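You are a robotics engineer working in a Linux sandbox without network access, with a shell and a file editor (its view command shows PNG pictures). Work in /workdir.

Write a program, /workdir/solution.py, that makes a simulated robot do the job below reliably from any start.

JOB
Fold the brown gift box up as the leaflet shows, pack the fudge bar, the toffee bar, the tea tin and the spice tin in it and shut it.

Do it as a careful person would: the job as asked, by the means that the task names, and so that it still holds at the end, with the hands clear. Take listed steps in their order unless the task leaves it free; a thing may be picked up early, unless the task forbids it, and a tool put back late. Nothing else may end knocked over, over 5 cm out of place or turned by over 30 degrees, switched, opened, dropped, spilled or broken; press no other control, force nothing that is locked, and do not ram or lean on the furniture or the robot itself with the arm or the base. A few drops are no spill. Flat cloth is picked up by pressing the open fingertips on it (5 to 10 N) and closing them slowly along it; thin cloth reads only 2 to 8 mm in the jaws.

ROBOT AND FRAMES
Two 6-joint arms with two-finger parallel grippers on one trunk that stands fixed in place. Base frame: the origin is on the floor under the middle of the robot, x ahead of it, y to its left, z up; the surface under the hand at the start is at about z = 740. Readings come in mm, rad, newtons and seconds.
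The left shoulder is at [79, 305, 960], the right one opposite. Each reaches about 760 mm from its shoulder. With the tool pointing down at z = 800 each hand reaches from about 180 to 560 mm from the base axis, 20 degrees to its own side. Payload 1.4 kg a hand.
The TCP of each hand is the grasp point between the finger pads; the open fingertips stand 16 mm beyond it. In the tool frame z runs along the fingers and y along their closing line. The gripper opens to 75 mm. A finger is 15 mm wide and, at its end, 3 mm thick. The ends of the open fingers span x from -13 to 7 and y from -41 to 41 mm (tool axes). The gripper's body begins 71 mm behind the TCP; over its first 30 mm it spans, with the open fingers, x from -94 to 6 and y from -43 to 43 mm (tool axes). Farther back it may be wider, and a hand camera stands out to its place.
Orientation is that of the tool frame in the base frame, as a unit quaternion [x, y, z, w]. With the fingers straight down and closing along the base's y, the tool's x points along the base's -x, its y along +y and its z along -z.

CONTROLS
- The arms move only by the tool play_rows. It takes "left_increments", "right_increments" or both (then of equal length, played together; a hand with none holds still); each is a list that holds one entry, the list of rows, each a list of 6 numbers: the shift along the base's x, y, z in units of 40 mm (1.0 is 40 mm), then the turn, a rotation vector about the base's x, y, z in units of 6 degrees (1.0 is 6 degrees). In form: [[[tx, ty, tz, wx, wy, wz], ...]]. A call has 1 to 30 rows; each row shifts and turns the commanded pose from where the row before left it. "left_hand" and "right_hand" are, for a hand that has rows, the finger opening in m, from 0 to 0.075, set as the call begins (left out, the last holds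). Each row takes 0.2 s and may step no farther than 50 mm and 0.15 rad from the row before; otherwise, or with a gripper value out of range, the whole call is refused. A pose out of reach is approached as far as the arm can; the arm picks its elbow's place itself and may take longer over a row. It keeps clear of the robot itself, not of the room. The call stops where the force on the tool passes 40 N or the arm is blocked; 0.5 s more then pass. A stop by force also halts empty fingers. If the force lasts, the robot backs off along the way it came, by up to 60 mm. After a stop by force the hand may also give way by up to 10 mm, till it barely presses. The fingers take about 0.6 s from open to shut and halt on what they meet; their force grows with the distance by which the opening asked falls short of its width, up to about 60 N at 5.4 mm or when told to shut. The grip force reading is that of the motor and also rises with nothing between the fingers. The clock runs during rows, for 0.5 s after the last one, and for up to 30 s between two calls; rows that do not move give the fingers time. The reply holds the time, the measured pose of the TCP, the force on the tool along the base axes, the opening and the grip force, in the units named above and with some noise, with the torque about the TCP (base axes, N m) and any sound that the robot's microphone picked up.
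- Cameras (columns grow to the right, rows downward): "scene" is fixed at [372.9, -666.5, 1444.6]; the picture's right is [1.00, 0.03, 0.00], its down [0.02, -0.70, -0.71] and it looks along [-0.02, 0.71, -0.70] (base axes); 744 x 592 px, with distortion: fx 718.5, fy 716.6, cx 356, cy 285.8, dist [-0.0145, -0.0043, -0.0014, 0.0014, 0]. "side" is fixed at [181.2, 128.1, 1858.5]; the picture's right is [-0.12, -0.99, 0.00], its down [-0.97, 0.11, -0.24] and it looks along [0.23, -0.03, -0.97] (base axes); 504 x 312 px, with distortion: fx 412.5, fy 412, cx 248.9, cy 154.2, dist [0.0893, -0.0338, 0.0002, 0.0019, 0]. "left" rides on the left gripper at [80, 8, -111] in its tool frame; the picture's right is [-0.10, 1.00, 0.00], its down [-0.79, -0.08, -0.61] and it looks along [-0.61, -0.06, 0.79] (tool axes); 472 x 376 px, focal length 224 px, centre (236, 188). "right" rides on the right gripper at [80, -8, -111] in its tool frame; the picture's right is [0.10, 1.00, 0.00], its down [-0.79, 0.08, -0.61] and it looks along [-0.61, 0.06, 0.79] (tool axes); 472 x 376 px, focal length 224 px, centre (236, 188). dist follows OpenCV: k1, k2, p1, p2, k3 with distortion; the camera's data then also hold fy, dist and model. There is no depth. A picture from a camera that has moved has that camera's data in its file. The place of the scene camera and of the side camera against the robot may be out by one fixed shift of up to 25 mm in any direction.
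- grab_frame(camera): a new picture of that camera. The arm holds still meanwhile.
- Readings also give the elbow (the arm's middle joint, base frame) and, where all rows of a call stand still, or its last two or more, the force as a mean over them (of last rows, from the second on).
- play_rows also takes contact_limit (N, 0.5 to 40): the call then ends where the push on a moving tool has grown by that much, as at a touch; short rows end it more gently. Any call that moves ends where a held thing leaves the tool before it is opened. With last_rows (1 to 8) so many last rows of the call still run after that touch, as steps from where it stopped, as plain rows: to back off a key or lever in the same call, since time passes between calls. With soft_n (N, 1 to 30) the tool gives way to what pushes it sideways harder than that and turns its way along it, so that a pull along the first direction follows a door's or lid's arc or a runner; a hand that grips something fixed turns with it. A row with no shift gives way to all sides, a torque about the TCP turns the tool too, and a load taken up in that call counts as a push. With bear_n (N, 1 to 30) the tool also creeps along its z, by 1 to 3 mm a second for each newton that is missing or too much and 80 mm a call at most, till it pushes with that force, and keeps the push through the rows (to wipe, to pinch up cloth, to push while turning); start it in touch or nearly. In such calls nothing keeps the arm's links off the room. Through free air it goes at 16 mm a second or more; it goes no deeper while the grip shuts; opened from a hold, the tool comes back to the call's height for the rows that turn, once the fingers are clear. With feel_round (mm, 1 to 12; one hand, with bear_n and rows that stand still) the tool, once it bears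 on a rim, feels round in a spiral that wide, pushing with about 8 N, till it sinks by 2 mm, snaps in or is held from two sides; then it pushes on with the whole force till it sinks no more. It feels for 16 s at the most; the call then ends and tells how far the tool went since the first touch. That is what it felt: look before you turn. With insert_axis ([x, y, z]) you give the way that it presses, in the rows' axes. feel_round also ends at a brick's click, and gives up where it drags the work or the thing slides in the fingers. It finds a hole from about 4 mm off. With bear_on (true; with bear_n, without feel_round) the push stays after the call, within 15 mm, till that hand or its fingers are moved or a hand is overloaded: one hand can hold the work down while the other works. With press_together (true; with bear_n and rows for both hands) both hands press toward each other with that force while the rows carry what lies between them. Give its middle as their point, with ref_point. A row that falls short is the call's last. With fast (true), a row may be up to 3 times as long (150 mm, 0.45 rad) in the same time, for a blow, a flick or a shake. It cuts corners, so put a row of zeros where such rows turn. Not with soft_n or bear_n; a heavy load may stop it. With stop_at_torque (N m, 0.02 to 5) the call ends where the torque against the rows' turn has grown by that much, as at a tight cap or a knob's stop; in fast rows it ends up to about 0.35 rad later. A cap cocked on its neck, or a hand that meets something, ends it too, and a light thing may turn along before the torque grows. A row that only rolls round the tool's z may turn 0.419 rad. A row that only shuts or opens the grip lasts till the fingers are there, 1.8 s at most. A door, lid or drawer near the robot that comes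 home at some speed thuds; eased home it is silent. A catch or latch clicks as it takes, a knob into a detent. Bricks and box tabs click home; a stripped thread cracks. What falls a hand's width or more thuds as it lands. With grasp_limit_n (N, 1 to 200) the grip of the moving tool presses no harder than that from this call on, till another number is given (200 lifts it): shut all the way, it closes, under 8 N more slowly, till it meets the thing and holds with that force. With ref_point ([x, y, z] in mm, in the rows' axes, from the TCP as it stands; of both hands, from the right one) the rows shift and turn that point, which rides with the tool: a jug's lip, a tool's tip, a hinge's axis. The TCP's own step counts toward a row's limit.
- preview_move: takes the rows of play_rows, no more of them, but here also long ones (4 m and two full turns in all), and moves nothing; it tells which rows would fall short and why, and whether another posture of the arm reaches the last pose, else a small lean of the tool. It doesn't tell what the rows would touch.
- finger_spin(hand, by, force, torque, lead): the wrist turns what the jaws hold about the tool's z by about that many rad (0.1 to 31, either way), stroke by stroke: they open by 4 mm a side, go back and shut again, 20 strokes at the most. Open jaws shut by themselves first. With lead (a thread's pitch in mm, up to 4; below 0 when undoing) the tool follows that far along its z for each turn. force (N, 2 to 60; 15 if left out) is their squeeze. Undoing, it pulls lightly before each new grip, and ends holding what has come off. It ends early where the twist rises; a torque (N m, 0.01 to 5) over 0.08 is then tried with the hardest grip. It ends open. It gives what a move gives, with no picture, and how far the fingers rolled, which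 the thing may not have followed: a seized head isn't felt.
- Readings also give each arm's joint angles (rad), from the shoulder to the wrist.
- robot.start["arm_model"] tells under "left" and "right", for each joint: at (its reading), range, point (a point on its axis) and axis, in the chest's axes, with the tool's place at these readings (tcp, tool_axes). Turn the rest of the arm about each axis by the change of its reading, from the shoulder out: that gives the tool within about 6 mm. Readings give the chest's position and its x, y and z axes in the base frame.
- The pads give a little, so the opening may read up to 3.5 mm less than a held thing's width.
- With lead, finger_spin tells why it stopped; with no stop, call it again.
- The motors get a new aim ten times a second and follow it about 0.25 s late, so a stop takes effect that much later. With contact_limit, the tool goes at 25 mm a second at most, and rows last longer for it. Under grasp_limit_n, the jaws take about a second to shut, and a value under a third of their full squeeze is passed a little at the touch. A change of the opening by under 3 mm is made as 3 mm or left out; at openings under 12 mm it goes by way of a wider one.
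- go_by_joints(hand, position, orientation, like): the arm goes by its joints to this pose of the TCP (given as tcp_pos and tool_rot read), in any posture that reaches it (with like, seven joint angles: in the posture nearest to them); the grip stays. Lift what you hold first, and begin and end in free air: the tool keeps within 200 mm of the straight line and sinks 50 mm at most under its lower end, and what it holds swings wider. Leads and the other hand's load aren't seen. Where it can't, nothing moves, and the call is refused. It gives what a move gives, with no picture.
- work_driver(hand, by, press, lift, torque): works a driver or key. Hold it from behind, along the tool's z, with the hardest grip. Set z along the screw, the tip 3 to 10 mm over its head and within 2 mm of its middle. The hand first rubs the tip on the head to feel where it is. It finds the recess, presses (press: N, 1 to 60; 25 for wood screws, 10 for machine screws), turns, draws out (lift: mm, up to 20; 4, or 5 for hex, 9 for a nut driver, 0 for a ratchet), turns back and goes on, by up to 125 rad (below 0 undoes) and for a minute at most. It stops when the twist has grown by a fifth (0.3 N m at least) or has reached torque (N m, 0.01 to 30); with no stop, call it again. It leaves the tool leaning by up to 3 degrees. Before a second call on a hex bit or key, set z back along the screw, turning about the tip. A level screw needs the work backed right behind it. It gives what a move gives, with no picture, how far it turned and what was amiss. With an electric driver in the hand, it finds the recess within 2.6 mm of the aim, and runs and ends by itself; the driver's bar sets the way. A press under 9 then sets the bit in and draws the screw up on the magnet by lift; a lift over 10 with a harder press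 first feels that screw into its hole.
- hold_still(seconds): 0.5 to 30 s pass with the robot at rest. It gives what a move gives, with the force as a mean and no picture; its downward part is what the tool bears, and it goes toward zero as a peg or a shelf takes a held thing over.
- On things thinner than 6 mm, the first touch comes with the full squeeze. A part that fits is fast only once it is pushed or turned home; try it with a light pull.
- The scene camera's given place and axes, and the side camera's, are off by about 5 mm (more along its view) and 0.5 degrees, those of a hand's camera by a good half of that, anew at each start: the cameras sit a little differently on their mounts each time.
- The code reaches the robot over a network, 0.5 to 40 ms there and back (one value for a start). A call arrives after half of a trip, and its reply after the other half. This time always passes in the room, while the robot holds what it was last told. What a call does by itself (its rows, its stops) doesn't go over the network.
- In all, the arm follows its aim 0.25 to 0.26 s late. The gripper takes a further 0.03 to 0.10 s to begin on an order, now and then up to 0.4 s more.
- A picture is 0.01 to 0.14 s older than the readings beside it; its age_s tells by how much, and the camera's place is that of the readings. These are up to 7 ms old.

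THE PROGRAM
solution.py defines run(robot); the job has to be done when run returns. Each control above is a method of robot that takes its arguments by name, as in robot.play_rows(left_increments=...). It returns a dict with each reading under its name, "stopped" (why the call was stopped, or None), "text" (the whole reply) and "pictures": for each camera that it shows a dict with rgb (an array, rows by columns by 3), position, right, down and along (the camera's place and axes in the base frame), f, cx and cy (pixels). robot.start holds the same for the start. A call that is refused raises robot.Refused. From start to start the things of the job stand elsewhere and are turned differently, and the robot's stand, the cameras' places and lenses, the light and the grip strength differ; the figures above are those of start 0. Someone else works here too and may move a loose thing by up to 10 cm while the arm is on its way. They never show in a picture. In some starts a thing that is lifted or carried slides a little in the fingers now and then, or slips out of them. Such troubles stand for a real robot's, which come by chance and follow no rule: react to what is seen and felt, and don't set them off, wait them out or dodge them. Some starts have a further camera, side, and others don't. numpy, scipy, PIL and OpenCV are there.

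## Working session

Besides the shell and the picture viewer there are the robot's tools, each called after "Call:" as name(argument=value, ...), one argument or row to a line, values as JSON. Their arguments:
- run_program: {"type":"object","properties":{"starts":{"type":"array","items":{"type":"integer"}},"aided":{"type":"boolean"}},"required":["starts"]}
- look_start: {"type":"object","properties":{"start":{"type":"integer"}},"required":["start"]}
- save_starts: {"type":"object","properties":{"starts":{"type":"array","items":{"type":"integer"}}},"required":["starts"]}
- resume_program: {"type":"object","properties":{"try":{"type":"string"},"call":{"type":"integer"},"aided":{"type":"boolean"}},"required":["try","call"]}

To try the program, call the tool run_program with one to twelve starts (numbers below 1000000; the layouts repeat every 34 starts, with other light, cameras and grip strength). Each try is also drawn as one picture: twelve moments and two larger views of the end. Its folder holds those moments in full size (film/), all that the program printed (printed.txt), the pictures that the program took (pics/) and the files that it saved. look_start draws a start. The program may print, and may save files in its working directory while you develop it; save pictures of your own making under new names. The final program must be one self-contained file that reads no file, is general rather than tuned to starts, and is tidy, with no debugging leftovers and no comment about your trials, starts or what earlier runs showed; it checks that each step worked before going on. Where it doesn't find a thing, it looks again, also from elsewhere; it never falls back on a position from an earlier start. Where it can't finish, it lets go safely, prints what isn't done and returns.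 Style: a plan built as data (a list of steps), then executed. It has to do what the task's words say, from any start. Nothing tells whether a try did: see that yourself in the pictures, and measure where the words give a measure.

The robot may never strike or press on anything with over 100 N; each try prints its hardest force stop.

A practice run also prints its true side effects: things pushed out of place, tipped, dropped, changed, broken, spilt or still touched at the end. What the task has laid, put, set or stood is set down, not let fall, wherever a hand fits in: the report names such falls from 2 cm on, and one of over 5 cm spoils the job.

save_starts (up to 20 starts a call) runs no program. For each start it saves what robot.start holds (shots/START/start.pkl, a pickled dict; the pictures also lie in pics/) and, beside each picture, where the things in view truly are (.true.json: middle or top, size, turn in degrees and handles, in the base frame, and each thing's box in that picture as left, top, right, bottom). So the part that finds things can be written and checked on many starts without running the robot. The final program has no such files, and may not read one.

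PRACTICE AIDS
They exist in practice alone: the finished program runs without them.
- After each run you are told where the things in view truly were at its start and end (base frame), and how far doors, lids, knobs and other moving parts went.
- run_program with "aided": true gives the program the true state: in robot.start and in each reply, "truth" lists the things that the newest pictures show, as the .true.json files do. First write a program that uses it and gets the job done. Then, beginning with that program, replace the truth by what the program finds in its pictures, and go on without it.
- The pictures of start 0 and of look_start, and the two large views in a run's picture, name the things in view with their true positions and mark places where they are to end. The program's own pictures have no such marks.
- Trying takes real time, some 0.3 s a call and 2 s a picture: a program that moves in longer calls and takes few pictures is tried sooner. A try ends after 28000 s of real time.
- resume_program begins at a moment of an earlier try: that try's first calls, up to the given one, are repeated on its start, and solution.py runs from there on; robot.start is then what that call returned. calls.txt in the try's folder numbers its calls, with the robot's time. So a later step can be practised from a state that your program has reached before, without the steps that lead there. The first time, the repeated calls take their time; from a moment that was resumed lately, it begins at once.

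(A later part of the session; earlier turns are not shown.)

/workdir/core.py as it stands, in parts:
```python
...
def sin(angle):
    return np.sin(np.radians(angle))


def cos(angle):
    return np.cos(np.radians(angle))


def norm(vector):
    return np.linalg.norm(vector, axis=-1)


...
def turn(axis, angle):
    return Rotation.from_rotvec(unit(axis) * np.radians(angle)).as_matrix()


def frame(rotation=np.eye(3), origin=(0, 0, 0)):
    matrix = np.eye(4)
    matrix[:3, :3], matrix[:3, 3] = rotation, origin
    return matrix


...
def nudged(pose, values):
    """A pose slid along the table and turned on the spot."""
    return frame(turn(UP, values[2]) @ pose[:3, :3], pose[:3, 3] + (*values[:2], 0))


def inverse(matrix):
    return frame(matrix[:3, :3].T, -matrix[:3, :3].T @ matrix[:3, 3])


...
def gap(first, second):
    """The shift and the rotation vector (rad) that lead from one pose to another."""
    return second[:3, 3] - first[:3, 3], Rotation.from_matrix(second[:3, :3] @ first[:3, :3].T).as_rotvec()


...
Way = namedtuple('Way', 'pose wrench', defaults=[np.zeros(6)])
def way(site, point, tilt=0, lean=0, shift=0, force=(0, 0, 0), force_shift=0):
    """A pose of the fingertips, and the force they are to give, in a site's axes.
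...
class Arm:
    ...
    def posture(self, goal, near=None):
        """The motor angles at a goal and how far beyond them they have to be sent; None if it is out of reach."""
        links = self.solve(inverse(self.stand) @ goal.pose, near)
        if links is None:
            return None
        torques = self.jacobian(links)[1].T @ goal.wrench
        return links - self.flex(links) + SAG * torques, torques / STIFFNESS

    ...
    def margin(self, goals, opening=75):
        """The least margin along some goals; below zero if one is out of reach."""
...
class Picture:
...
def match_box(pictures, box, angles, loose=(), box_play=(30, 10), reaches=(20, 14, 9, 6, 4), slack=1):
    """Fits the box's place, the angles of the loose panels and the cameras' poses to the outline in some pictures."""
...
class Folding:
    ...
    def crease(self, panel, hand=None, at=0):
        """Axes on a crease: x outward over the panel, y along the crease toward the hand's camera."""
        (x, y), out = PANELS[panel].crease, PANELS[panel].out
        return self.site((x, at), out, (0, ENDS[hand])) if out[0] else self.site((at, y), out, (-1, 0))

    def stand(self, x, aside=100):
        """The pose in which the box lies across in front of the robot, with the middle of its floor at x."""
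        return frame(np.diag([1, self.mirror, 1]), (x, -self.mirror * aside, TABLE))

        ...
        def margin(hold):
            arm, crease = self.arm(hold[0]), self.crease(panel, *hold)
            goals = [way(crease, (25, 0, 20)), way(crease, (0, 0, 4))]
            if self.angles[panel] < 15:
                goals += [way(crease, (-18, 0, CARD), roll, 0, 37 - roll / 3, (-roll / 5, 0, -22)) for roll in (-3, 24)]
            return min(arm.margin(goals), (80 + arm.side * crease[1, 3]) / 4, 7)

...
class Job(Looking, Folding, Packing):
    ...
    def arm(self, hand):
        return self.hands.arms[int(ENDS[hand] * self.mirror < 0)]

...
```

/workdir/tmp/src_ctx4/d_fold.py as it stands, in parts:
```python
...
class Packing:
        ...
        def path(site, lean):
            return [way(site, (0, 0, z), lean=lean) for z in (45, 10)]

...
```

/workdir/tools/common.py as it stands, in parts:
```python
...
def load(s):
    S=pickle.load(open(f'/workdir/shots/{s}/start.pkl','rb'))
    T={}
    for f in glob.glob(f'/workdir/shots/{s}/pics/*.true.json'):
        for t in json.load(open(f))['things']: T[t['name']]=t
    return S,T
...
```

View /workdir/tmp/m.png

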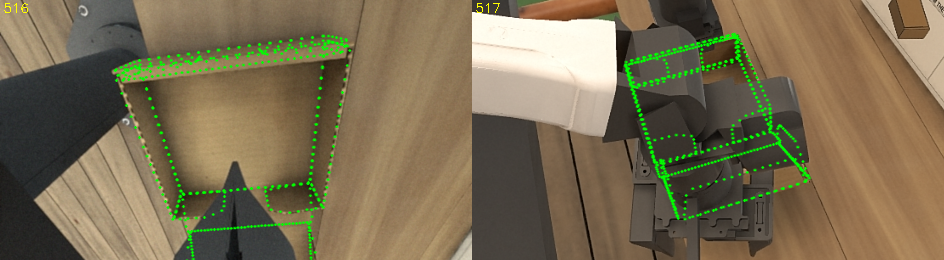

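```bash
cd /workdir; cat > tmp/rb.py <<'E'
import sys,pickle;sys.path[:0]=['/workdir/tools','/workdir']
from core import *
S=pickle.load(open('shots/0/start.pkl','rb'))
class R:start=S
j=Job(R)
for m in 1,-1:
  j.mirror=m;a=j.arm('front')
  for lean,x,aside in product((42,50,58),(385,410),(150,190,230)):
    j.box=j.stand(x,aside);c=j.crease('back wall');g=way(j.crease('near side','front',20),(0,0,34),lean=lean,force=(0,0,-3))
    P=[Way(c@frame(turn((0,1,0),an))@inverse(c)@g.pose,g.wrench) for an in(0,30,60,75,88)]
    if m>0 or (x,aside)==(385,190):print(m,lean,x,aside,[round(a.margin([p],0)) for p in P],*[np.degrees(q[0]).round().astype(int).tolist() for p in(P[0],P[-1]) for q in [a.posture(p)] if q and x==385 and aside==190])
print(np.degrees(a.limits).round())
E
python tmp/rb.py; cat > tmp/snd.py <<'E'
import sys,pickle,glob;sys.path[:0]=['/workdir/tools','/workdir']
from core import *
rng=np.random.default_rng(0);O=[]
for f in sorted(glob.glob('runs/05[12]*/log.pkl')):
    L=pickle.load(open(f,'rb'))['log']
    for i,e in enumerate(L):
        if 'tbox' not in e or (e['tangles']['back wall']<20 and rng.random()>.25):continue
        P=[]
        for x in L[i-1:i+1]:p=Picture(x['data']);p.pose,p.play=x['pose'],x['play'];P.append(p)
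        A=e['tangles'];g=match_box(P,e['tbox'],A);h=match_box(P[:1],e['tbox'],A);an=rng.uniform(0,360);d=rng.uniform(25,100)
        b=match_box(P,nudged(e['tbox'],(d*cos(an),d*sin(an),rng.normal()*8)),A)
        O.append((A['back wall']>20,g.seen,g.missed,h.seen,h.missed,b.seen,b.missed,norm(gap(b.box,e['tbox'])[0])))
O=np.array(O);np.set_printoptions(precision=2,suppress=True)
for k in 0,1:
    o=O[O[:,0]==k];w=o[o[:,7]>12];q=(0,5,25,50);print(len(o),'seen',np.percentile(o[:,1],q),'ratio',np.percentile(o[:,1]/(o[:,2]+1),q),'hand',np.percentile(o[:,3],q),np.percentile(o[:,3]/(o[:,4]+1),q))
    q=(50,75,95,100);print(' wrong',len(w),np.percentile(w[:,5],q),np.percentile(w[:,5]/(w[:,6]+1),q))
E
OMP_NUM_THREADS=1 python tmp/snd.py; python - <<'E'
import pickle
print(sorted(tuple(int(v) for v in pickle.load(open(f'/workdir/shots/{s}/start.pkl','rb'))['pictures']['scene']['position']) for s in range(0,34,2)))
E
```

```text
1 42 385 150 [31, 45, 24, 4, -24]
1 42 385 190 [31, 45, 30, 12, -6] [9, 14, 144, 13, 48, -77] [58, 69, 57, 94, 112, -24]
1 42 385 230 [28, 41, 34, 19, 4]
1 42 410 150 [37, 55, 22, 1, -100]
1 42 410 190 [37, 51, 28, 10, -10]
1 42 410 230 [28, 47, 33, 17, 1]
1 50 385 150 [29, 45, 33, 14, -7]
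1 50 385 190 [31, 41, 37, 21, 4] [4, 18, 144, 13, 40, -83] [57, 61, 68, 84, 109, -27]
1 50 385 230 [20, 38, 41, 27, 12]
1 50 410 150 [35, 51, 31, 11, -12]
1 50 410 190 [34, 47, 35, 19, 2]
1 50 410 230 [20, 44, 39, 25, 10]
1 58 385 150 [28, 41, 41, 23, 5]
1 58 385 190 [27, 37, 44, 29, 14] [-1, 23, 143, 15, 32, -91] [56, 53, 78, 74, 106, -31]
1 58 385 230 [10, 36, 46, 34, 21]
1 58 410 150 [31, 46, 39, 21, 2]
1 58 410 190 [27, 43, 42, 27, 11]
1 58 410 230 [11, 41, 45, 32, 19]
-1 42 385 190 [31, 45, 30, 12, -6] [10, 15, 144, 13, 49, -77] [58, 70, 57, 94, 112, -24]
-1 50 385 190 [31, 41, 37, 21, 4] [4, 18, 144, 13, 40, -83] [57, 61, 68, 84, 109, -27]
-1 58 385 190 [27, 37, 44, 29, 13] [0, 23, 143, 15, 32, -91] [56, 53, 78, 75, 106, -31]
[[-148.  -88.   20.  -88.    2. -118.]
 [ 173.  118.  175.   88.  178.  118.]]
127 seen [183.  222.6 281.5 325. ] ratio [1.35 1.98 3.56 4.78] hand [ 53.   61.   86.5 110. ] [0.73 1.24 2.7  4.16]
 wrong 92 [ 66.5   96.75 143.8  198.  ] [0.2  0.32 0.51 1.02]
52 seen [120.   157.9  215.25 333.5 ] ratio [0.28 0.42 1.95 2.86] hand [ 52.    88.35 123.5  137.5 ] [0.62 0.93 2.58 3.78]
 wrong 44 [ 92.  116.5 172.1 203. ] [0.3  0.41 0.81 0.92]
[(45, 940, 1572), (123, 536, 1603), (158, -680, 1400), (305, 651, 1539), (372, -666, 1444), (382, -779, 1501), (447, -607, 1422), (450, 651, 1367), (580, 778, 1341), (682, 576, 1456), (725, 837, 1483), (758, 675, 1403), (819, -261, 1622), (885, 415, 1605), (1046, -19, 1510), (1169, 68, 1492), (1211, 237, 1875)]
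```

```bash
cd /workdir && wc -l src/*.py && cat src/a_base.py
```

```text
  337 src/a_base.py
  248 src/b_see.py
  191 src/c_look.py
  459 src/d_fold.py
  133 src/e_pack.py
   84 src/f_job.py
 1452 total
"""Folds the gift box, packs the four sweets into it and shuts it. Lengths are in mm, angles in degrees."""
from collections import namedtuple
from contextlib import suppress
from itertools import product

import cv2
import numpy as np
from scipy.ndimage import gaussian_filter1d, map_coordinates, maximum_filter1d
from scipy.optimize import least_squares
from scipy.spatial.transform import Rotation

TABLE = 740.0
CARD = 2.7
UP = np.array([0.0, 0.0, 1.0])


class Trouble(Exception):
    """A step did not go as planned."""


def require(condition, complaint):
    if not condition:
        raise Trouble(complaint)


# ---------------------------------------------------------------- geometry

def sin(angle):
    return np.sin(np.radians(angle))


def cos(angle):
    return np.cos(np.radians(angle))


def norm(vector):
    return np.linalg.norm(vector, axis=-1)


def unit(vector):
    vector = np.asarray(vector, float)
    return vector / (norm(vector)[..., None] + 1e-12)


def heading(vector):
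    return np.degrees(np.arctan2(vector[1], vector[0]))


def turn(axis, angle):
    return Rotation.from_rotvec(unit(axis) * np.radians(angle)).as_matrix()


def frame(rotation=np.eye(3), origin=(0, 0, 0)):
    matrix = np.eye(4)
    matrix[:3, :3], matrix[:3, 3] = rotation, origin
    return matrix


def on_table(x, y, yaw):
    return frame(turn(UP, yaw), (x, y, TABLE))


def twist(values):
    return frame(Rotation.from_rotvec(np.radians(values[3:])).as_matrix(), values[:3])


def nudged(pose, values):
    """A pose slid along the table and turned on the spot."""
    return frame(turn(UP, values[2]) @ pose[:3, :3], pose[:3, 3] + (*values[:2], 0))


def inverse(matrix):
    return frame(matrix[:3, :3].T, -matrix[:3, :3].T @ matrix[:3, 3])


def place(matrix, points):
    return np.asarray(points, float) @ matrix[:3, :3].T + matrix[:3, 3]


def place_each(matrices, points):
    return np.einsum('nij,nj->ni', matrices[:, :3, :3], points) + matrices[:, :3, 3]


def gap(first, second):
    """The shift and the rotation vector (rad) that lead from one pose to another."""
    return second[:3, 3] - first[:3, 3], Rotation.from_matrix(second[:3, :3] @ first[:3, :3].T).as_rotvec()


def between(first, second, share):
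    shift, spin = gap(first, second)
    return frame(Rotation.from_rotvec(spin * share).as_matrix() @ first[:3, :3], first[:3, 3] + shift * share)


# ---------------------------------------------------------------- arms

TIP = np.array([-1.0, 0.0, 16.0])
JOINTS = [0, 1, 3, 4, 5, 6]
STIFFNESS = np.array([80.0, 85.0, 85.0, 15.0, 11.0, 11.0]) * 1000      # N mm / rad
FRICTION_LAG = np.radians([0.35, 0.75, 0.55, 0.5, 0.5, 0.4])
BACKLASH = np.radians([0.11, 0, 0, 0, 0, 0])
SAG = np.radians([0.06, 0.06, 0.09, 0.6, 0.4, 0.4]) / 1000                  # rad / N mm
STRAIGHTEST_ELBOW = np.radians(20)
BASE_LEAN = (-0.15, -0.65)
ERROR_SPREAD = np.r_[0.6, 0.8, 0.8, 2.5, 1.5, 2.5, [0.4] * 2, [2.0] * 3, [2.5] * 3, [0.25] * 3]
LINK_WEIGHTS = 9.81 * np.array([1.2, 1.0, 0.45, 0.4, 0.7])

Way = namedtuple('Way', 'pose wrench', defaults=[np.zeros(6)])


def way(site, point, tilt=0, lean=0, shift=0, force=(0, 0, 0), force_shift=0):
    """A pose of the fingertips, and the force they are to give, in a site's axes.

    The jaws close along the site's x and the camera stands toward its y. A tilt points the fingers toward x,
    a lean brings the wrist toward y. The middle of the jaws lies by shift beside the point, the force by force_shift.
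    """
    axes = site[:3, :3]
    z = axes @ (cos(lean) * sin(tilt), -sin(lean), -cos(lean) * cos(tilt))
    x = axes @ (sin(lean) * sin(tilt), cos(lean), -sin(lean) * cos(tilt))
    across = axes @ (cos(tilt), 0, sin(tilt))
    rotation = np.stack([x, np.cross(z, x), z], 1)
    push = axes @ np.asarray(force, float)
    lever = rotation @ TIP + across * (force_shift - shift)
    return Way(frame(rotation, place(site, point) + across * shift - rotation @ TIP), np.r_[push, np.cross(lever, push)])


def camera_pose(data):
    return frame(Rotation.from_matrix(np.stack([data['right'], data['down'], data['along']], 1)).as_matrix(), data['position'])


class Arm:
    """One soft arm: its kinematics, the error of its readings, and the commands that give a pose and a force."""

    def __init__(self, name, start):
        model, chest = start['arm_model'][name], np.array(start['chest position'])
        self.name, self.side = name, 1 if name == 'left' else -1
        self.zero = np.array(model['at'])[JOINTS]
        self.limits = np.array(model['range'])[JOINTS].T
        self.limits[0, 2] = STRAIGHTEST_ELBOW
        self.points = np.array(model['point'])[JOINTS] + chest
        self.axes = unit(np.array(model['axis'])[JOINTS])
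        self.tool = frame(Rotation.from_matrix(np.array(model['tool_axes']).T).as_matrix(), model['tcp'] + chest)
        self.base = np.array([*self.points[0, :2], TABLE])
        self.ahead = self.solve(way(on_table(410, 280 * self.side, 90), (0, 0, 60)).pose)
        self.bias, self.sense, self.sent = np.zeros(6), np.zeros(6), None
        self.assume(np.zeros(len(ERROR_SPREAD)))
        self.take(start)
        self.restart()
        self.camera = inverse(self.read) @ camera_pose(start['pictures'][name])

    def assume(self, errors):
        """Sets the joints' offsets, the lean of the base, the miss of the tool when it is straight ahead, and the camera's seat."""
        offsets, lean, miss, mount = np.split(errors * ERROR_SPREAD, (6, 8, 11))
        self.offsets, self.mount, self.stand = np.radians(offsets), twist(mount), twist([0, 0, 0, *lean + BASE_LEAN, 0])
        self.stand[:3, 3] = gap(self.true_pose(self.ahead), self.chain(self.ahead)[0])[0] + miss

    def chain(self, joints):
        matrix, axes, points = np.eye(4), [], []
        turns = Rotation.from_rotvec(self.axes * (joints - self.zero)[:, None]).as_matrix()
        for axis, point, rotation in zip(self.axes, self.points, turns):
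            axes.append(matrix[:3, :3] @ axis)
            points.append(place(matrix, point))
            matrix = matrix @ frame(rotation, point - rotation @ point)
        return matrix @ self.tool, np.array(axes), np.array(points)

    def jacobian(self, joints):
        pose, axes, points = self.chain(joints)
        return pose, np.vstack([np.cross(axes, pose[:3, 3] - points).T, axes.T])

    def solve(self, pose, joints=None):
        """The joint angles that give a pose, regardless of their limits, or None."""
        if joints is None:
            joints = np.array([-self.side * np.radians(heading(pose[:3, 3] - self.base)), 0.6, 1.4, 0.8, 1.57, 0.0])
        weights = np.array([1, 1, 1, 200, 200, 200.0])
        for _ in range(30):
            reached, jacobian = self.jacobian(joints)
            error = np.concatenate(gap(reached, pose)) * weights
            if norm(error) < 0.02:
                break
            jacobian = jacobian * weights[:, None]
            step = np.linalg.solve(jacobian.T @ jacobian + 20 * np.eye(6), jacobian.T @ error)
            joints = joints + step * min(1, 0.4 / abs(step).max())
        return (joints + np.pi) % (2 * np.pi) - np.pi if norm(error) < 0.5 else None

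    def flex(self, joints):
        """How far the links stand off their motors."""
        pose, axes, points = self.chain(joints)
        centres = np.array([*(points[1:4] + points[2:5]) / 2, points[5], place(pose, (-35, 0, -85))])
        levers = [LINK_WEIGHTS[max(j - 1, 0):] @ (centres[max(j - 1, 0):] - points[j]) for j in range(6)]
        return self.offsets - SAG * np.cross(axes, levers)[:, 2]

    def true_pose(self, joints, torques=0):
        return self.stand @ self.chain(joints + self.flex(joints) - SAG * torques)[0]

    def take(self, reply):
        self.read = frame(Rotation.from_quat(reply[self.name + '_tool_rot']).as_matrix(), reply[self.name + '_tcp_pos'])
        joints = np.array(reply[self.name + '_joint angles'])[JOINTS]
        exact = self.solve(self.read, joints)
        self.joints = (joints if exact is None else exact) - BACKLASH * self.sense
        self.width = reply[self.name + '_width']
        self.torques = np.zeros(6) if self.sent is None else STIFFNESS * (self.sent - self.joints)
        self.pose = self.true_pose(self.joints, self.torques)

    def restart(self):
        """Plans on from where the arm stands."""
        self.pose = self.true_pose(self.joints)
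        self.goal, self.command, self.aim, self.sense = Way(self.pose), self.read, self.joints, np.zeros(6)

    def trim(self):
        """In free air: learns by how much the joints tend to fall short of their aim."""
        self.bias = self.bias + 0.2 * np.clip(self.aim - self.joints, -0.015, 0.015)

    def tip(self, site):
        return place(inverse(site) @ self.pose, TIP)

    def posture(self, goal, near=None):
        """The motor angles at a goal and how far beyond them they have to be sent; None if it is out of reach."""
        links = self.solve(inverse(self.stand) @ goal.pose, near)
        if links is None:
            return None
        torques = self.jacobian(links)[1].T @ goal.wrench
        return links - self.flex(links) + SAG * torques, torques / STIFFNESS

    def room(self, joints, opening=75):
        """The least margin of a posture: degrees to a joint limit, or half the mm to the robot's chest."""
        body = [(x, y, z) for x in (-94, 6) for y in (-43, 43) for z in (-62, -95)]
        body += [(x, sign * (opening / 2 + y), z) for x, y, z in ((0, 3, 16), (6, 26, -44), (-90, 26, -48)) for sign in (-1, 1)]
        balls = np.array([(*p, 0) for p in body] + [(-44, 0, -130, 32), (-44, 0, -190, 35), (80, 8 * self.side, -111, 25)])
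        x, _, z = place(self.chain(joints)[0], balls[:, :3]).T
        chest = np.hypot(np.maximum(x - 150, 0), np.maximum(abs(z - 822) - 30, 0)) - balls[:, 3] - 15
        return min(np.degrees(np.minimum(joints - self.limits[0], self.limits[1] - joints)).min(), chest.min() / 2)

    def margin(self, goals, opening=75):
        """The least margin along some goals; below zero if one is out of reach."""
        least, near = np.inf, None
        for goal in goals:
            posture = self.posture(goal, near)
            if posture is None:
                return -100
            near = posture[0]
            least = min(least, self.room(near, opening), self.room(near + posture[1], opening))
        return least

    def around(self, pose):
        """A pose and more and more distant stand-ins for it, toward and away from the arm's base."""
        inward = unit((self.base - pose[:3, 3]) * (1, 1, 0))
        return [Way(frame(origin=inward * back) @ pose) for back in sorted(range(200, -100, -10), key=abs)]

    def nearest(self, goal):
        """The goal nearest to one in free air that is within reach."""
        return next((each for each in self.around(goal.pose) if self.margin([each]) > 2.5), goal)

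    def aloft(self, pose, height, near):
        """A posture over a pose, with the fingertips at least at a height over the table. The wrist may pitch."""
        for goal in self.around(frame(origin=UP * max(0, TABLE + height - place(pose, TIP)[2])) @ pose):
            posture = self.posture(goal, near)
            if posture:
                joints = np.clip(posture[0], self.limits[0] + 0.06, self.limits[1] - 0.06)
                if (abs(joints - posture[0]) < (0.05, 0.05, 0.02, 0.6, 0.05, 0.2)).all() and self.room(joints) > 1:
                    return joints
        raise Trouble(f'the {self.name} hand cannot reach')

    def advance(self, goal):
        """The row that takes the arm on to a goal close by."""
        posture = self.posture(goal, self.aim)
        require(posture and (abs(posture[0] - np.clip(posture[0], *self.limits)) < 0.03).all(), f'the {self.name} hand cannot reach')
        joints, load = posture
        self.sense = np.clip(self.sense + (joints - self.aim) / np.radians(0.15), -1, 1)
        sent = np.clip(joints + load + self.sense * FRICTION_LAG + self.bias, self.limits[0] + 0.02, self.limits[1] - 0.02)
        command = self.chain(sent)[0]
        shift, spin = gap(self.command, command)
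        self.goal, self.command, self.aim, self.sent = goal, command, joints, joints + load
        return np.r_[shift / 40, np.degrees(spin) / 6]


class Hands:
    """Plays paths on the robot."""

    def __init__(self, robot):
        self.robot, self.reply, self.heard = robot, robot.start, ''
        self.arms = [Arm(name, robot.start) for name in ('left', 'right')]

    def take(self, reply):
        self.reply = reply
        self.heard += reply['text'].partition('heard:')[2].partition('\n')[0]
        for arm in self.arms:
            arm.take(reply)

    def move(self, arm, goals=(), grip=None, step=20, swing=5, rest=0, **options):
        """Goes through the goals in straight lines, by at most step mm and swing degrees a row."""
        before, rows = (arm.goal, arm.command, arm.aim, arm.sense), []
        try:
            for goal in [goals] if isinstance(goals, Way) else goals:
                last = arm.goal
                shift, spin = gap(last.pose, goal.pose)
                change = goal.wrench - last.wrench
                count = int(np.ceil(max(norm(shift) / step, np.degrees(norm(spin)) / swing, norm(change[:3]) / 9, 0.1) - 0.02))
                for share in np.arange(1, count + 1) / count:
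                    row = arm.advance(Way(between(last.pose, goal.pose, share), last.wrench + change * share))
                    parts = int(max(norm(row[:3]) / 1.22, norm(row[3:]) / 1.4)) + 1
                    rows += [(row / parts).tolist()] * parts
        except Trouble:
            arm.goal, arm.command, arm.aim, arm.sense = before
            raise
        rows += [[0.0] * 6] * max(rest, not rows)
        if grip is not None:
            options = {arm.name + '_hand': min(grip, 75) / 1000, 'grasp_limit_n': 200, **options}
        for first in range(0, len(rows), 30):
            self.take(self.robot.play_rows(**{arm.name + '_increments': [rows[first:first + 30]]}, **options))
            if self.reply['stopped'] or 'out of reach' in self.reply['text']:
                for each in self.arms:
                    self.recover(each)
                raise Trouble(f'the {arm.name} hand was held up')

    def recover(self, arm):
        """Makes the robot's commanded pose known again after a move that fell short."""
        here = arm.read
        try:
            self.take(self.robot.go_by_joints(hand=arm.name, position=here[:3, 3].tolist(),
                                              orientation=Rotation.from_matrix(here[:3, :3]).as_quat().tolist()))
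        except self.robot.Refused:
            pass
        arm.restart()
        arm.command = here

    def travel(self, arm, goal, height=100, grip=None):
        """Rises to a height over the table, swings over by the joints and comes down to a goal in free air."""
        ends = arm.aloft(arm.goal.pose, height, arm.aim), arm.aloft(goal.pose, height, None)
        if arm.goal.wrench.any():
            self.move(arm, Way(arm.goal.pose))
        count = int(abs(ends[1] - ends[0]).max() / 0.35) + 2
        path = [Way(arm.true_pose(joints)) if arm.room(joints) > 1 else arm.nearest(Way(arm.true_pose(joints)))
                for joints in np.linspace(*ends, count)]
        if grip is not None and abs(grip - arm.width) > 4 and arm.goal.pose[2, 3] < TABLE + 80:
            self.move(arm, path.pop(0), step=38, swing=7.5)
        self.move(arm, [*path, goal], grip=grip, step=38, swing=7.5)
        if arm.width < 1 or arm.width > 72:
            arm.trim()
```

```bash
cd /workdir && cat src/c_look.py && cat src/f_job.py
```

```text
# ---------------------------------------------------------------- looking

FLAT = dict.fromkeys(PANELS, 0.0)
Shot = namedtuple('Shot', 'picture joints on_tool')
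FINGERTIPS = [(4.7, -40, 14.8), (4.7, 39.6, 14.8)]
SWAYING = ['near side', 'far side', 'back wall']
LOOKOUTS = [(330, 450, 10), (330, 170, 10), (320, 130, -12), (320, 380, -12), (430, 330, 25)]


def is_sound(match):
    return match.seen > max(35, match.missed)


def line_up(picture, box):
    """Corrects a camera's pose by the flat blank in its picture."""
    starts = [nudged(box, (x, y, 0)) for x, y in ((0, 0), *product((-16, 16), repeat=2))]
    match = max((match_box([picture], start, FLAT, box_play=(0, 0)) for start in starts), key=merit)
    picture.pose = box @ inverse(match.box) @ match.camera


def sight_fingertips(pictures):
    """The pixels of the tips of the open fingers, which are dark and stay put in all pictures of their hand's camera."""
    value, tips = np.median([picture.value for picture in pictures], 0), []
    for left in 140, 235:
        window = cv2.resize(value[135:195, left:left + 95], None, fx=4, fy=4, interpolation=cv2.INTER_CUBIC)
        _, patches, sizes, _ = cv2.connectedComponentsWithStats(np.uint8(window < np.percentile(window, (3, 50)).mean()))
        tips.append(np.argwhere(patches == 1 + sizes[1:, 4].argmax())[:500].mean(0)[::-1] / 4 + (left, 135) - 0.375)
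    return np.array(tips)


def fit_arms(shots, box):
    """Sets the arms' errors so that they explain their cameras' views of the blank; gives its place and the worst misfit."""
    play, views = np.diag(np.repeat([0.7, 0.2], 3) ** 2), {}
    for arm in shots:
        matches = [(shot, match_box([shot.picture], box, FLAT, box_play=(0, 0))) for shot in shots[arm]]
        views[arm] = [(shot, inverse(match.camera @ FOCUS) @ box, np.linalg.inv(np.linalg.cholesky(match.spread[3:, 3:] / 4 + play)))
                      for shot, match in matches if match.seen > max(40, 1.5 * match.missed)]
        require(len(views[arm]) > 1, f'the {arm.name} camera does not make out the blank')
    tips = {arm: sight_fingertips([shot.picture for shot in shots[arm]]) for arm in shots}

    def misfits(arm, blank):
        shot = shots[arm][0]
        parts = [2 * np.ravel(shot.picture.pixels(place(inverse(shot.on_tool @ arm.mount), FINGERTIPS)) - tips[arm])]
        for shot, to_camera, whiten in views[arm]:
            shift, spin = gap(np.eye(4), to_camera @ inverse(blank) @ arm.true_pose(shot.joints) @ shot.on_tool @ arm.mount @ FOCUS)
            parts.append(whiten @ np.r_[shift, np.degrees(spin)])
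        return np.concatenate(parts)

    def errors(values):
        for arm, own in zip(shots, np.split(values[3:], 2)):
            arm.assume(own)
        misfit = np.concatenate([misfits(arm, nudged(box, values)) for arm in shots])
        return np.r_[values[3:], np.sign(misfit) * 2 * np.log1p(misfit ** 2 / 4) ** 0.5]

    values = least_squares(errors, np.zeros(3 + 2 * len(ERROR_SPREAD)), ftol=1e-4, max_nfev=30).x
    errors(values)
    return nudged(box, values), max(np.median(abs(misfits(arm, nudged(box, values)))) + (len(views[arm]) < 4) for arm in shots)


class Looking:
    """Finds and follows the box and the sweets."""

    def picture(self, arm=None):
        """A new picture by an arm's camera, or else by the scene camera."""
        camera = arm.name if arm else 'scene'
        picture = Picture(self.robot.grab_frame(camera=camera)['pictures'][camera])
        if arm:
            picture.pose = arm.pose @ inverse(arm.read) @ picture.given @ arm.mount
        if self.scene is not None:
            picture.pose, picture.play = (picture.pose, (0.7, 0.25)) if arm else (self.scene, (2.5, 0.1))
        return picture

    def pictures_around(self, arms):
        """Pictures of the whole table, one by one, from more and more places."""
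        yield self.picture()
        for arm in arms:
            self.park(self.other(arm))
            for x, y, lean in LOOKOUTS:
                self.hands.travel(arm, arm.nearest(way(on_table(x, arm.side * y, 90), (0, 0, 195), lean=lean)), 195, grip=0)
                yield self.picture(arm)
            self.park(arm)

    def find_blank(self):
        self.scene = None
        self.park(*self.hands.arms)
        for picture in self.pictures_around(self.hands.arms):
            places = (search_box(picture, on_table(450, y, 0), FLAT, range(0, 360, 5), 170) for y in (-170, 0, 170))
            match = max((match_box([picture], box, FLAT, reaches=(9, 6, 4, 4)) for box in places), key=merit)
            if match.seen > max(70, 1.5 * match.missed):
                self.mirror = np.sign(match.box[1, 1])
                self.box = match.box @ np.diag([self.mirror, 1, 1, 1])
                return
        raise Trouble('the flat box is not in sight')

    def viewpoints(self, arm, count=7):
        """Postures, as unlike as can be, in which an arm keeps to its own side and its camera sees much of the blank."""
        toward, rim, options = -arm.side * heading(place(self.box, (0, 60, 0)) - arm.base), self.rim()[::4], []
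        picture = Picture(self.robot.start['pictures'][arm.name])
        for joints in np.radians(self.dice.uniform((toward - 30, 0, 40, -10, 55, -100), (toward + 30, 65, 130, 82, 125, 100), (4000, 6))):
            pose = arm.chain(joints)[0]
            x, y, z = place(pose, [TIP, (-44, 0, -130), (80, 0, -111)]).T
            if 90 < z[0] - TABLE < 170 and pose[2, 2] < -0.7 and x.max() < 560 and (y * arm.side).min() > -70 and arm.room(joints) > 5:
                picture.pose = pose @ arm.camera
                pixels = picture.project(rim)
                clear = picture.shows(pixels, 15) & (pixels[:, 1] < np.maximum(150, 80 + abs(pixels[:, 0] - 236)))
                options.append((clear @ norm(rim - picture.pose[:3, 3]) ** -0.5, joints))
        require(len(options) > count, f'the {arm.name} camera cannot get a view of the blank')
        good = [joints for _, joints in sorted(options, key=lambda option: -option[0])[:max(count, len(options) // 3)]]
        chosen = good[:1]
        while len(chosen) < count:
            chosen.append(max(good, key=lambda joints: norm((joints - chosen) * (1, 1, 1, 1, 1.5, 0.6)).min()))
        return sorted(chosen, key=lambda joints: joints[5] * arm.side)

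    def circle_blank(self, arm):
        shots = []
        for joints in self.viewpoints(arm):
            self.hands.travel(arm, Way(arm.true_pose(joints)), 70, grip=75)
            picture = self.picture(arm)
            picture.play = (15, 3)
            line_up(picture, self.box)
            shots.append(Shot(picture, arm.joints, inverse(arm.read) @ picture.given))
        self.park(arm)
        return shots

    def calibrate(self):
        """Finds the flat blank and uses it as a gauge for the errors of the arms' readings and of the cameras' poses."""
        self.find_blank()
        self.park(*self.hands.arms)
        before, shots = self.picture(), {arm: self.circle_blank(arm) for arm in self.hands.arms}
        for _ in range(3):
            self.box, misfit = fit_arms(shots, self.box)
            for arm in shots:
                arm.pose, arm.goal = arm.true_pose(arm.joints), Way(arm.true_pose(arm.aim))
                for picture, joints, on_tool in shots[arm]:
                    picture.pose, picture.play = arm.true_pose(joints) @ on_tool @ arm.mount, (6, 1.5)
        line_up(before, self.box)
        first, after = match_box([before], self.box, FLAT, box_play=(0, 0), reaches=(9, 6, 4, 4)), self.picture()
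        after.pose, after.play = first.camera, (0, 0)
        again = match_box([after], self.box, FLAT, box_play=(0, 0), reaches=(4,))
        require(misfit < 1.5 and again.seen > 0.7 * first.seen - 10, 'the views of the blank do not agree')
        self.scene = first.camera if is_sound(first) else before.given

    def look(self, arm, guesses=(), edges=(), pinned=False):
        """Updates the box's place from an arm's camera and the scene camera.

        Each guess is a list of ways in which some panels may be bent; the one that fits best is taken and refined.
        The panels named as edges are measured by their cut edges. A pinned box that the hands hide is taken to have stayed put.
        """
        pictures = [self.picture(arm), self.picture()]
        swaying = [panel for panel in SWAYING if 15 < self.angles[panel] != 90]
        match = match_box(pictures, self.box, self.angles, swaying)
        if match.seen < 2 * match.missed + 20:
            places = [search_box(picture, self.box, self.angles, range(-40, 41, 5), radius) for picture in pictures for radius in (50, 140)]
            match = max([match] + [match_box(pictures, box, self.angles, swaying) for box in places], key=merit)
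        angles = dict(self.angles)
        for panel in edges:
            angles[panel] = sight_cut_edge(pictures[0], match.box, angles, panel) + 0.01
        for bends in guesses:
            best = max((match_box(pictures, match.box, {**angles, **bend}, sorted({*bend, *swaying}), (3, 1), (14, 9, 6, 4), 4)
                        for bend in bends), key=merit)
            angles.update({panel: best.angles[panel] for panel in bends[0]})
        if guesses or edges:
            match = max((match_box(pictures, box, angles, swaying) for box in (self.box, match.box)), key=merit)
        require(pinned or is_sound(match), 'the box does not look as it should')
        self.box, self.angles = match.box if is_sound(match) else self.box, angles

    def overlook(self, hand, y):
        """Brings a hand over the box's middle line, from where raised panels stand out against the table."""
        arm = self.arm(hand)
        self.park(self.other(arm))
        self.hands.travel(arm, arm.nearest(way(self.site((0, y), (1, 0), (0, ENDS[hand])), (0, 0, 110))), 100, grip=0)
        return arm

    def inspect(self, hand, y, guesses=(), edges=()):
        self.look(self.overlook(hand, y), guesses, edges)

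    def spot_sweets(self, picture, names):
        """Notes where a picture shows some sweets; gives those that it does not show."""
        sightings = {name: sight_sweet(picture, SWEETS[name]) for name in names}
        self.sweets.update({name: found[0].site for name, found in sightings.items() if found})
        return [name for name in names if not sightings[name]]

    def find_sweets(self, names=SWEETS):
        known = [self.sweets[name][1, 3] for name in names if name in self.sweets]
        for picture in self.pictures_around(sorted(self.hands.arms, key=lambda arm: -arm.side * sum(known))):
            names = self.spot_sweets(picture, names)
            if not names:
                return
        raise Trouble(f'the {names[0]} is not in sight')


# ---------------------------------------------------------------- the job

class Job(Looking, Folding, Packing):
    def __init__(self, robot):
        self.robot, self.hands = robot, Hands(robot)
        self.box, self.mirror, self.angles, self.sweets = None, 1, dict(FLAT), {}
        self.scene, self.put_back, self.doubts, self.dice = None, None, [], np.random.default_rng(0)

    def arm(self, hand):
        return self.hands.arms[int(ENDS[hand] * self.mirror < 0)]

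    def other(self, arm):
        return self.hands.arms[arm.side > 0]

    def let_go(self):
        """Sets down what is held, eases off and draws both hands away."""
        if self.put_back and self.put_back[0].width > 15:
            with suppress(Trouble):
                self.hands.travel(*self.put_back)
        self.put_back = None
        for arm in self.arm('front'), self.arm('lid'):
            with suppress(Trouble):
                here = arm.pose
                self.hands.move(arm, Way(here), grip=75 if arm.width > 0.8 else None, rest=2)
                self.hands.move(arm, arm.nearest(Way(here @ frame(origin=(0, 0, -60)))), step=12)
        for arm in self.arm('front'), self.arm('lid'):
            with suppress(Trouble):
                self.park(arm)

    def take_stock(self):
        """Finds everything anew after a mishap."""
        if self.scene is not None:
            self.spot_sweets(self.picture(), [name for name in self.sweets if not self.is_packed(name)])
            with suppress(Trouble):
                self.inspect('front', -60, self.doubts)

    def execute(self, step):
        self.doubts = []
        for attempt in range(ATTEMPTS):
            try:
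                if attempt:
                    self.take_stock()
                step.action(self, *step.details)
                return True
            except Trouble as trouble:
                print(f'{step.title}: {trouble}')
                self.let_go()
        return False


Step = namedtuple('Step', 'title action details', defaults=[()])
ATTEMPTS = 4
PLAN = [
    Step('find the box', Job.calibrate),
    Step('find the sweets', Job.find_sweets),
    Step('make room', Job.clear_way),
    Step('fold the near side up', Job.fold_panel, ('near side', SIDE_HOLDS, 120, 370, 370)),
    Step('fold the far side up', Job.fold_panel, ('far side', [('front', -20), ('front', -50)], 140, 370, 390)),
    Step('square the sides', Job.square_up, (('far side', 'near side'), 'front', Pin(55, 25, 20), -75, Job.press_over, -30, 160, 9, 30)),
    Step('fold the front ears in', Job.square_up, (('far front ear', 'near front ear'), 'front', Pin(55, 25, 20), -75, Job.sweep_ear)),
    Step('fold the back ears in', Job.square_up, (('far back ear', 'near back ear'), 'lid', Pin(-10, 30, 15), 75, Job.sweep_ear)),
    Step('straighten the far side', Job.straighten, ('far side',)),
    Step('start the front wall', Job.start_front),
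    Step('lock the front wall', Job.lock_front),
    Step('fold the near wing', Job.fold_panel, ('near wing', [('lid', 218)], 120, 385, 385)),
    Step('fold the far wing', Job.fold_panel, ('far wing', [('lid', 218)], 120, 385, 388)),
    Step('fold the flap', Job.fold_panel, ('flap', [('lid', 0)], 135, 385, 388)),
    Step('square the wings', Job.square_up, (('far wing', 'near wing'), 'lid', Pin(145, 30, 0), 240, Job.press_over, 222, 172, 6, 20)),
    Step('fold the back wall up', Job.raise_back),
    *[Step(f'pack the {name}', Job.pack, (name,)) for name in ('toffee bar', 'spice tin', 'fudge bar', 'tea tin')],
    Step('shut the lid', Job.shut_lid),
]


def run(robot):
    job = Job(robot)
    for number, step in enumerate(PLAN):
        if not job.execute(step):
            print('Not done:', ', '.join(step.title for step in PLAN[number:]))
            return
    job.let_go()
    print('The box is folded, packed and shut.')
```

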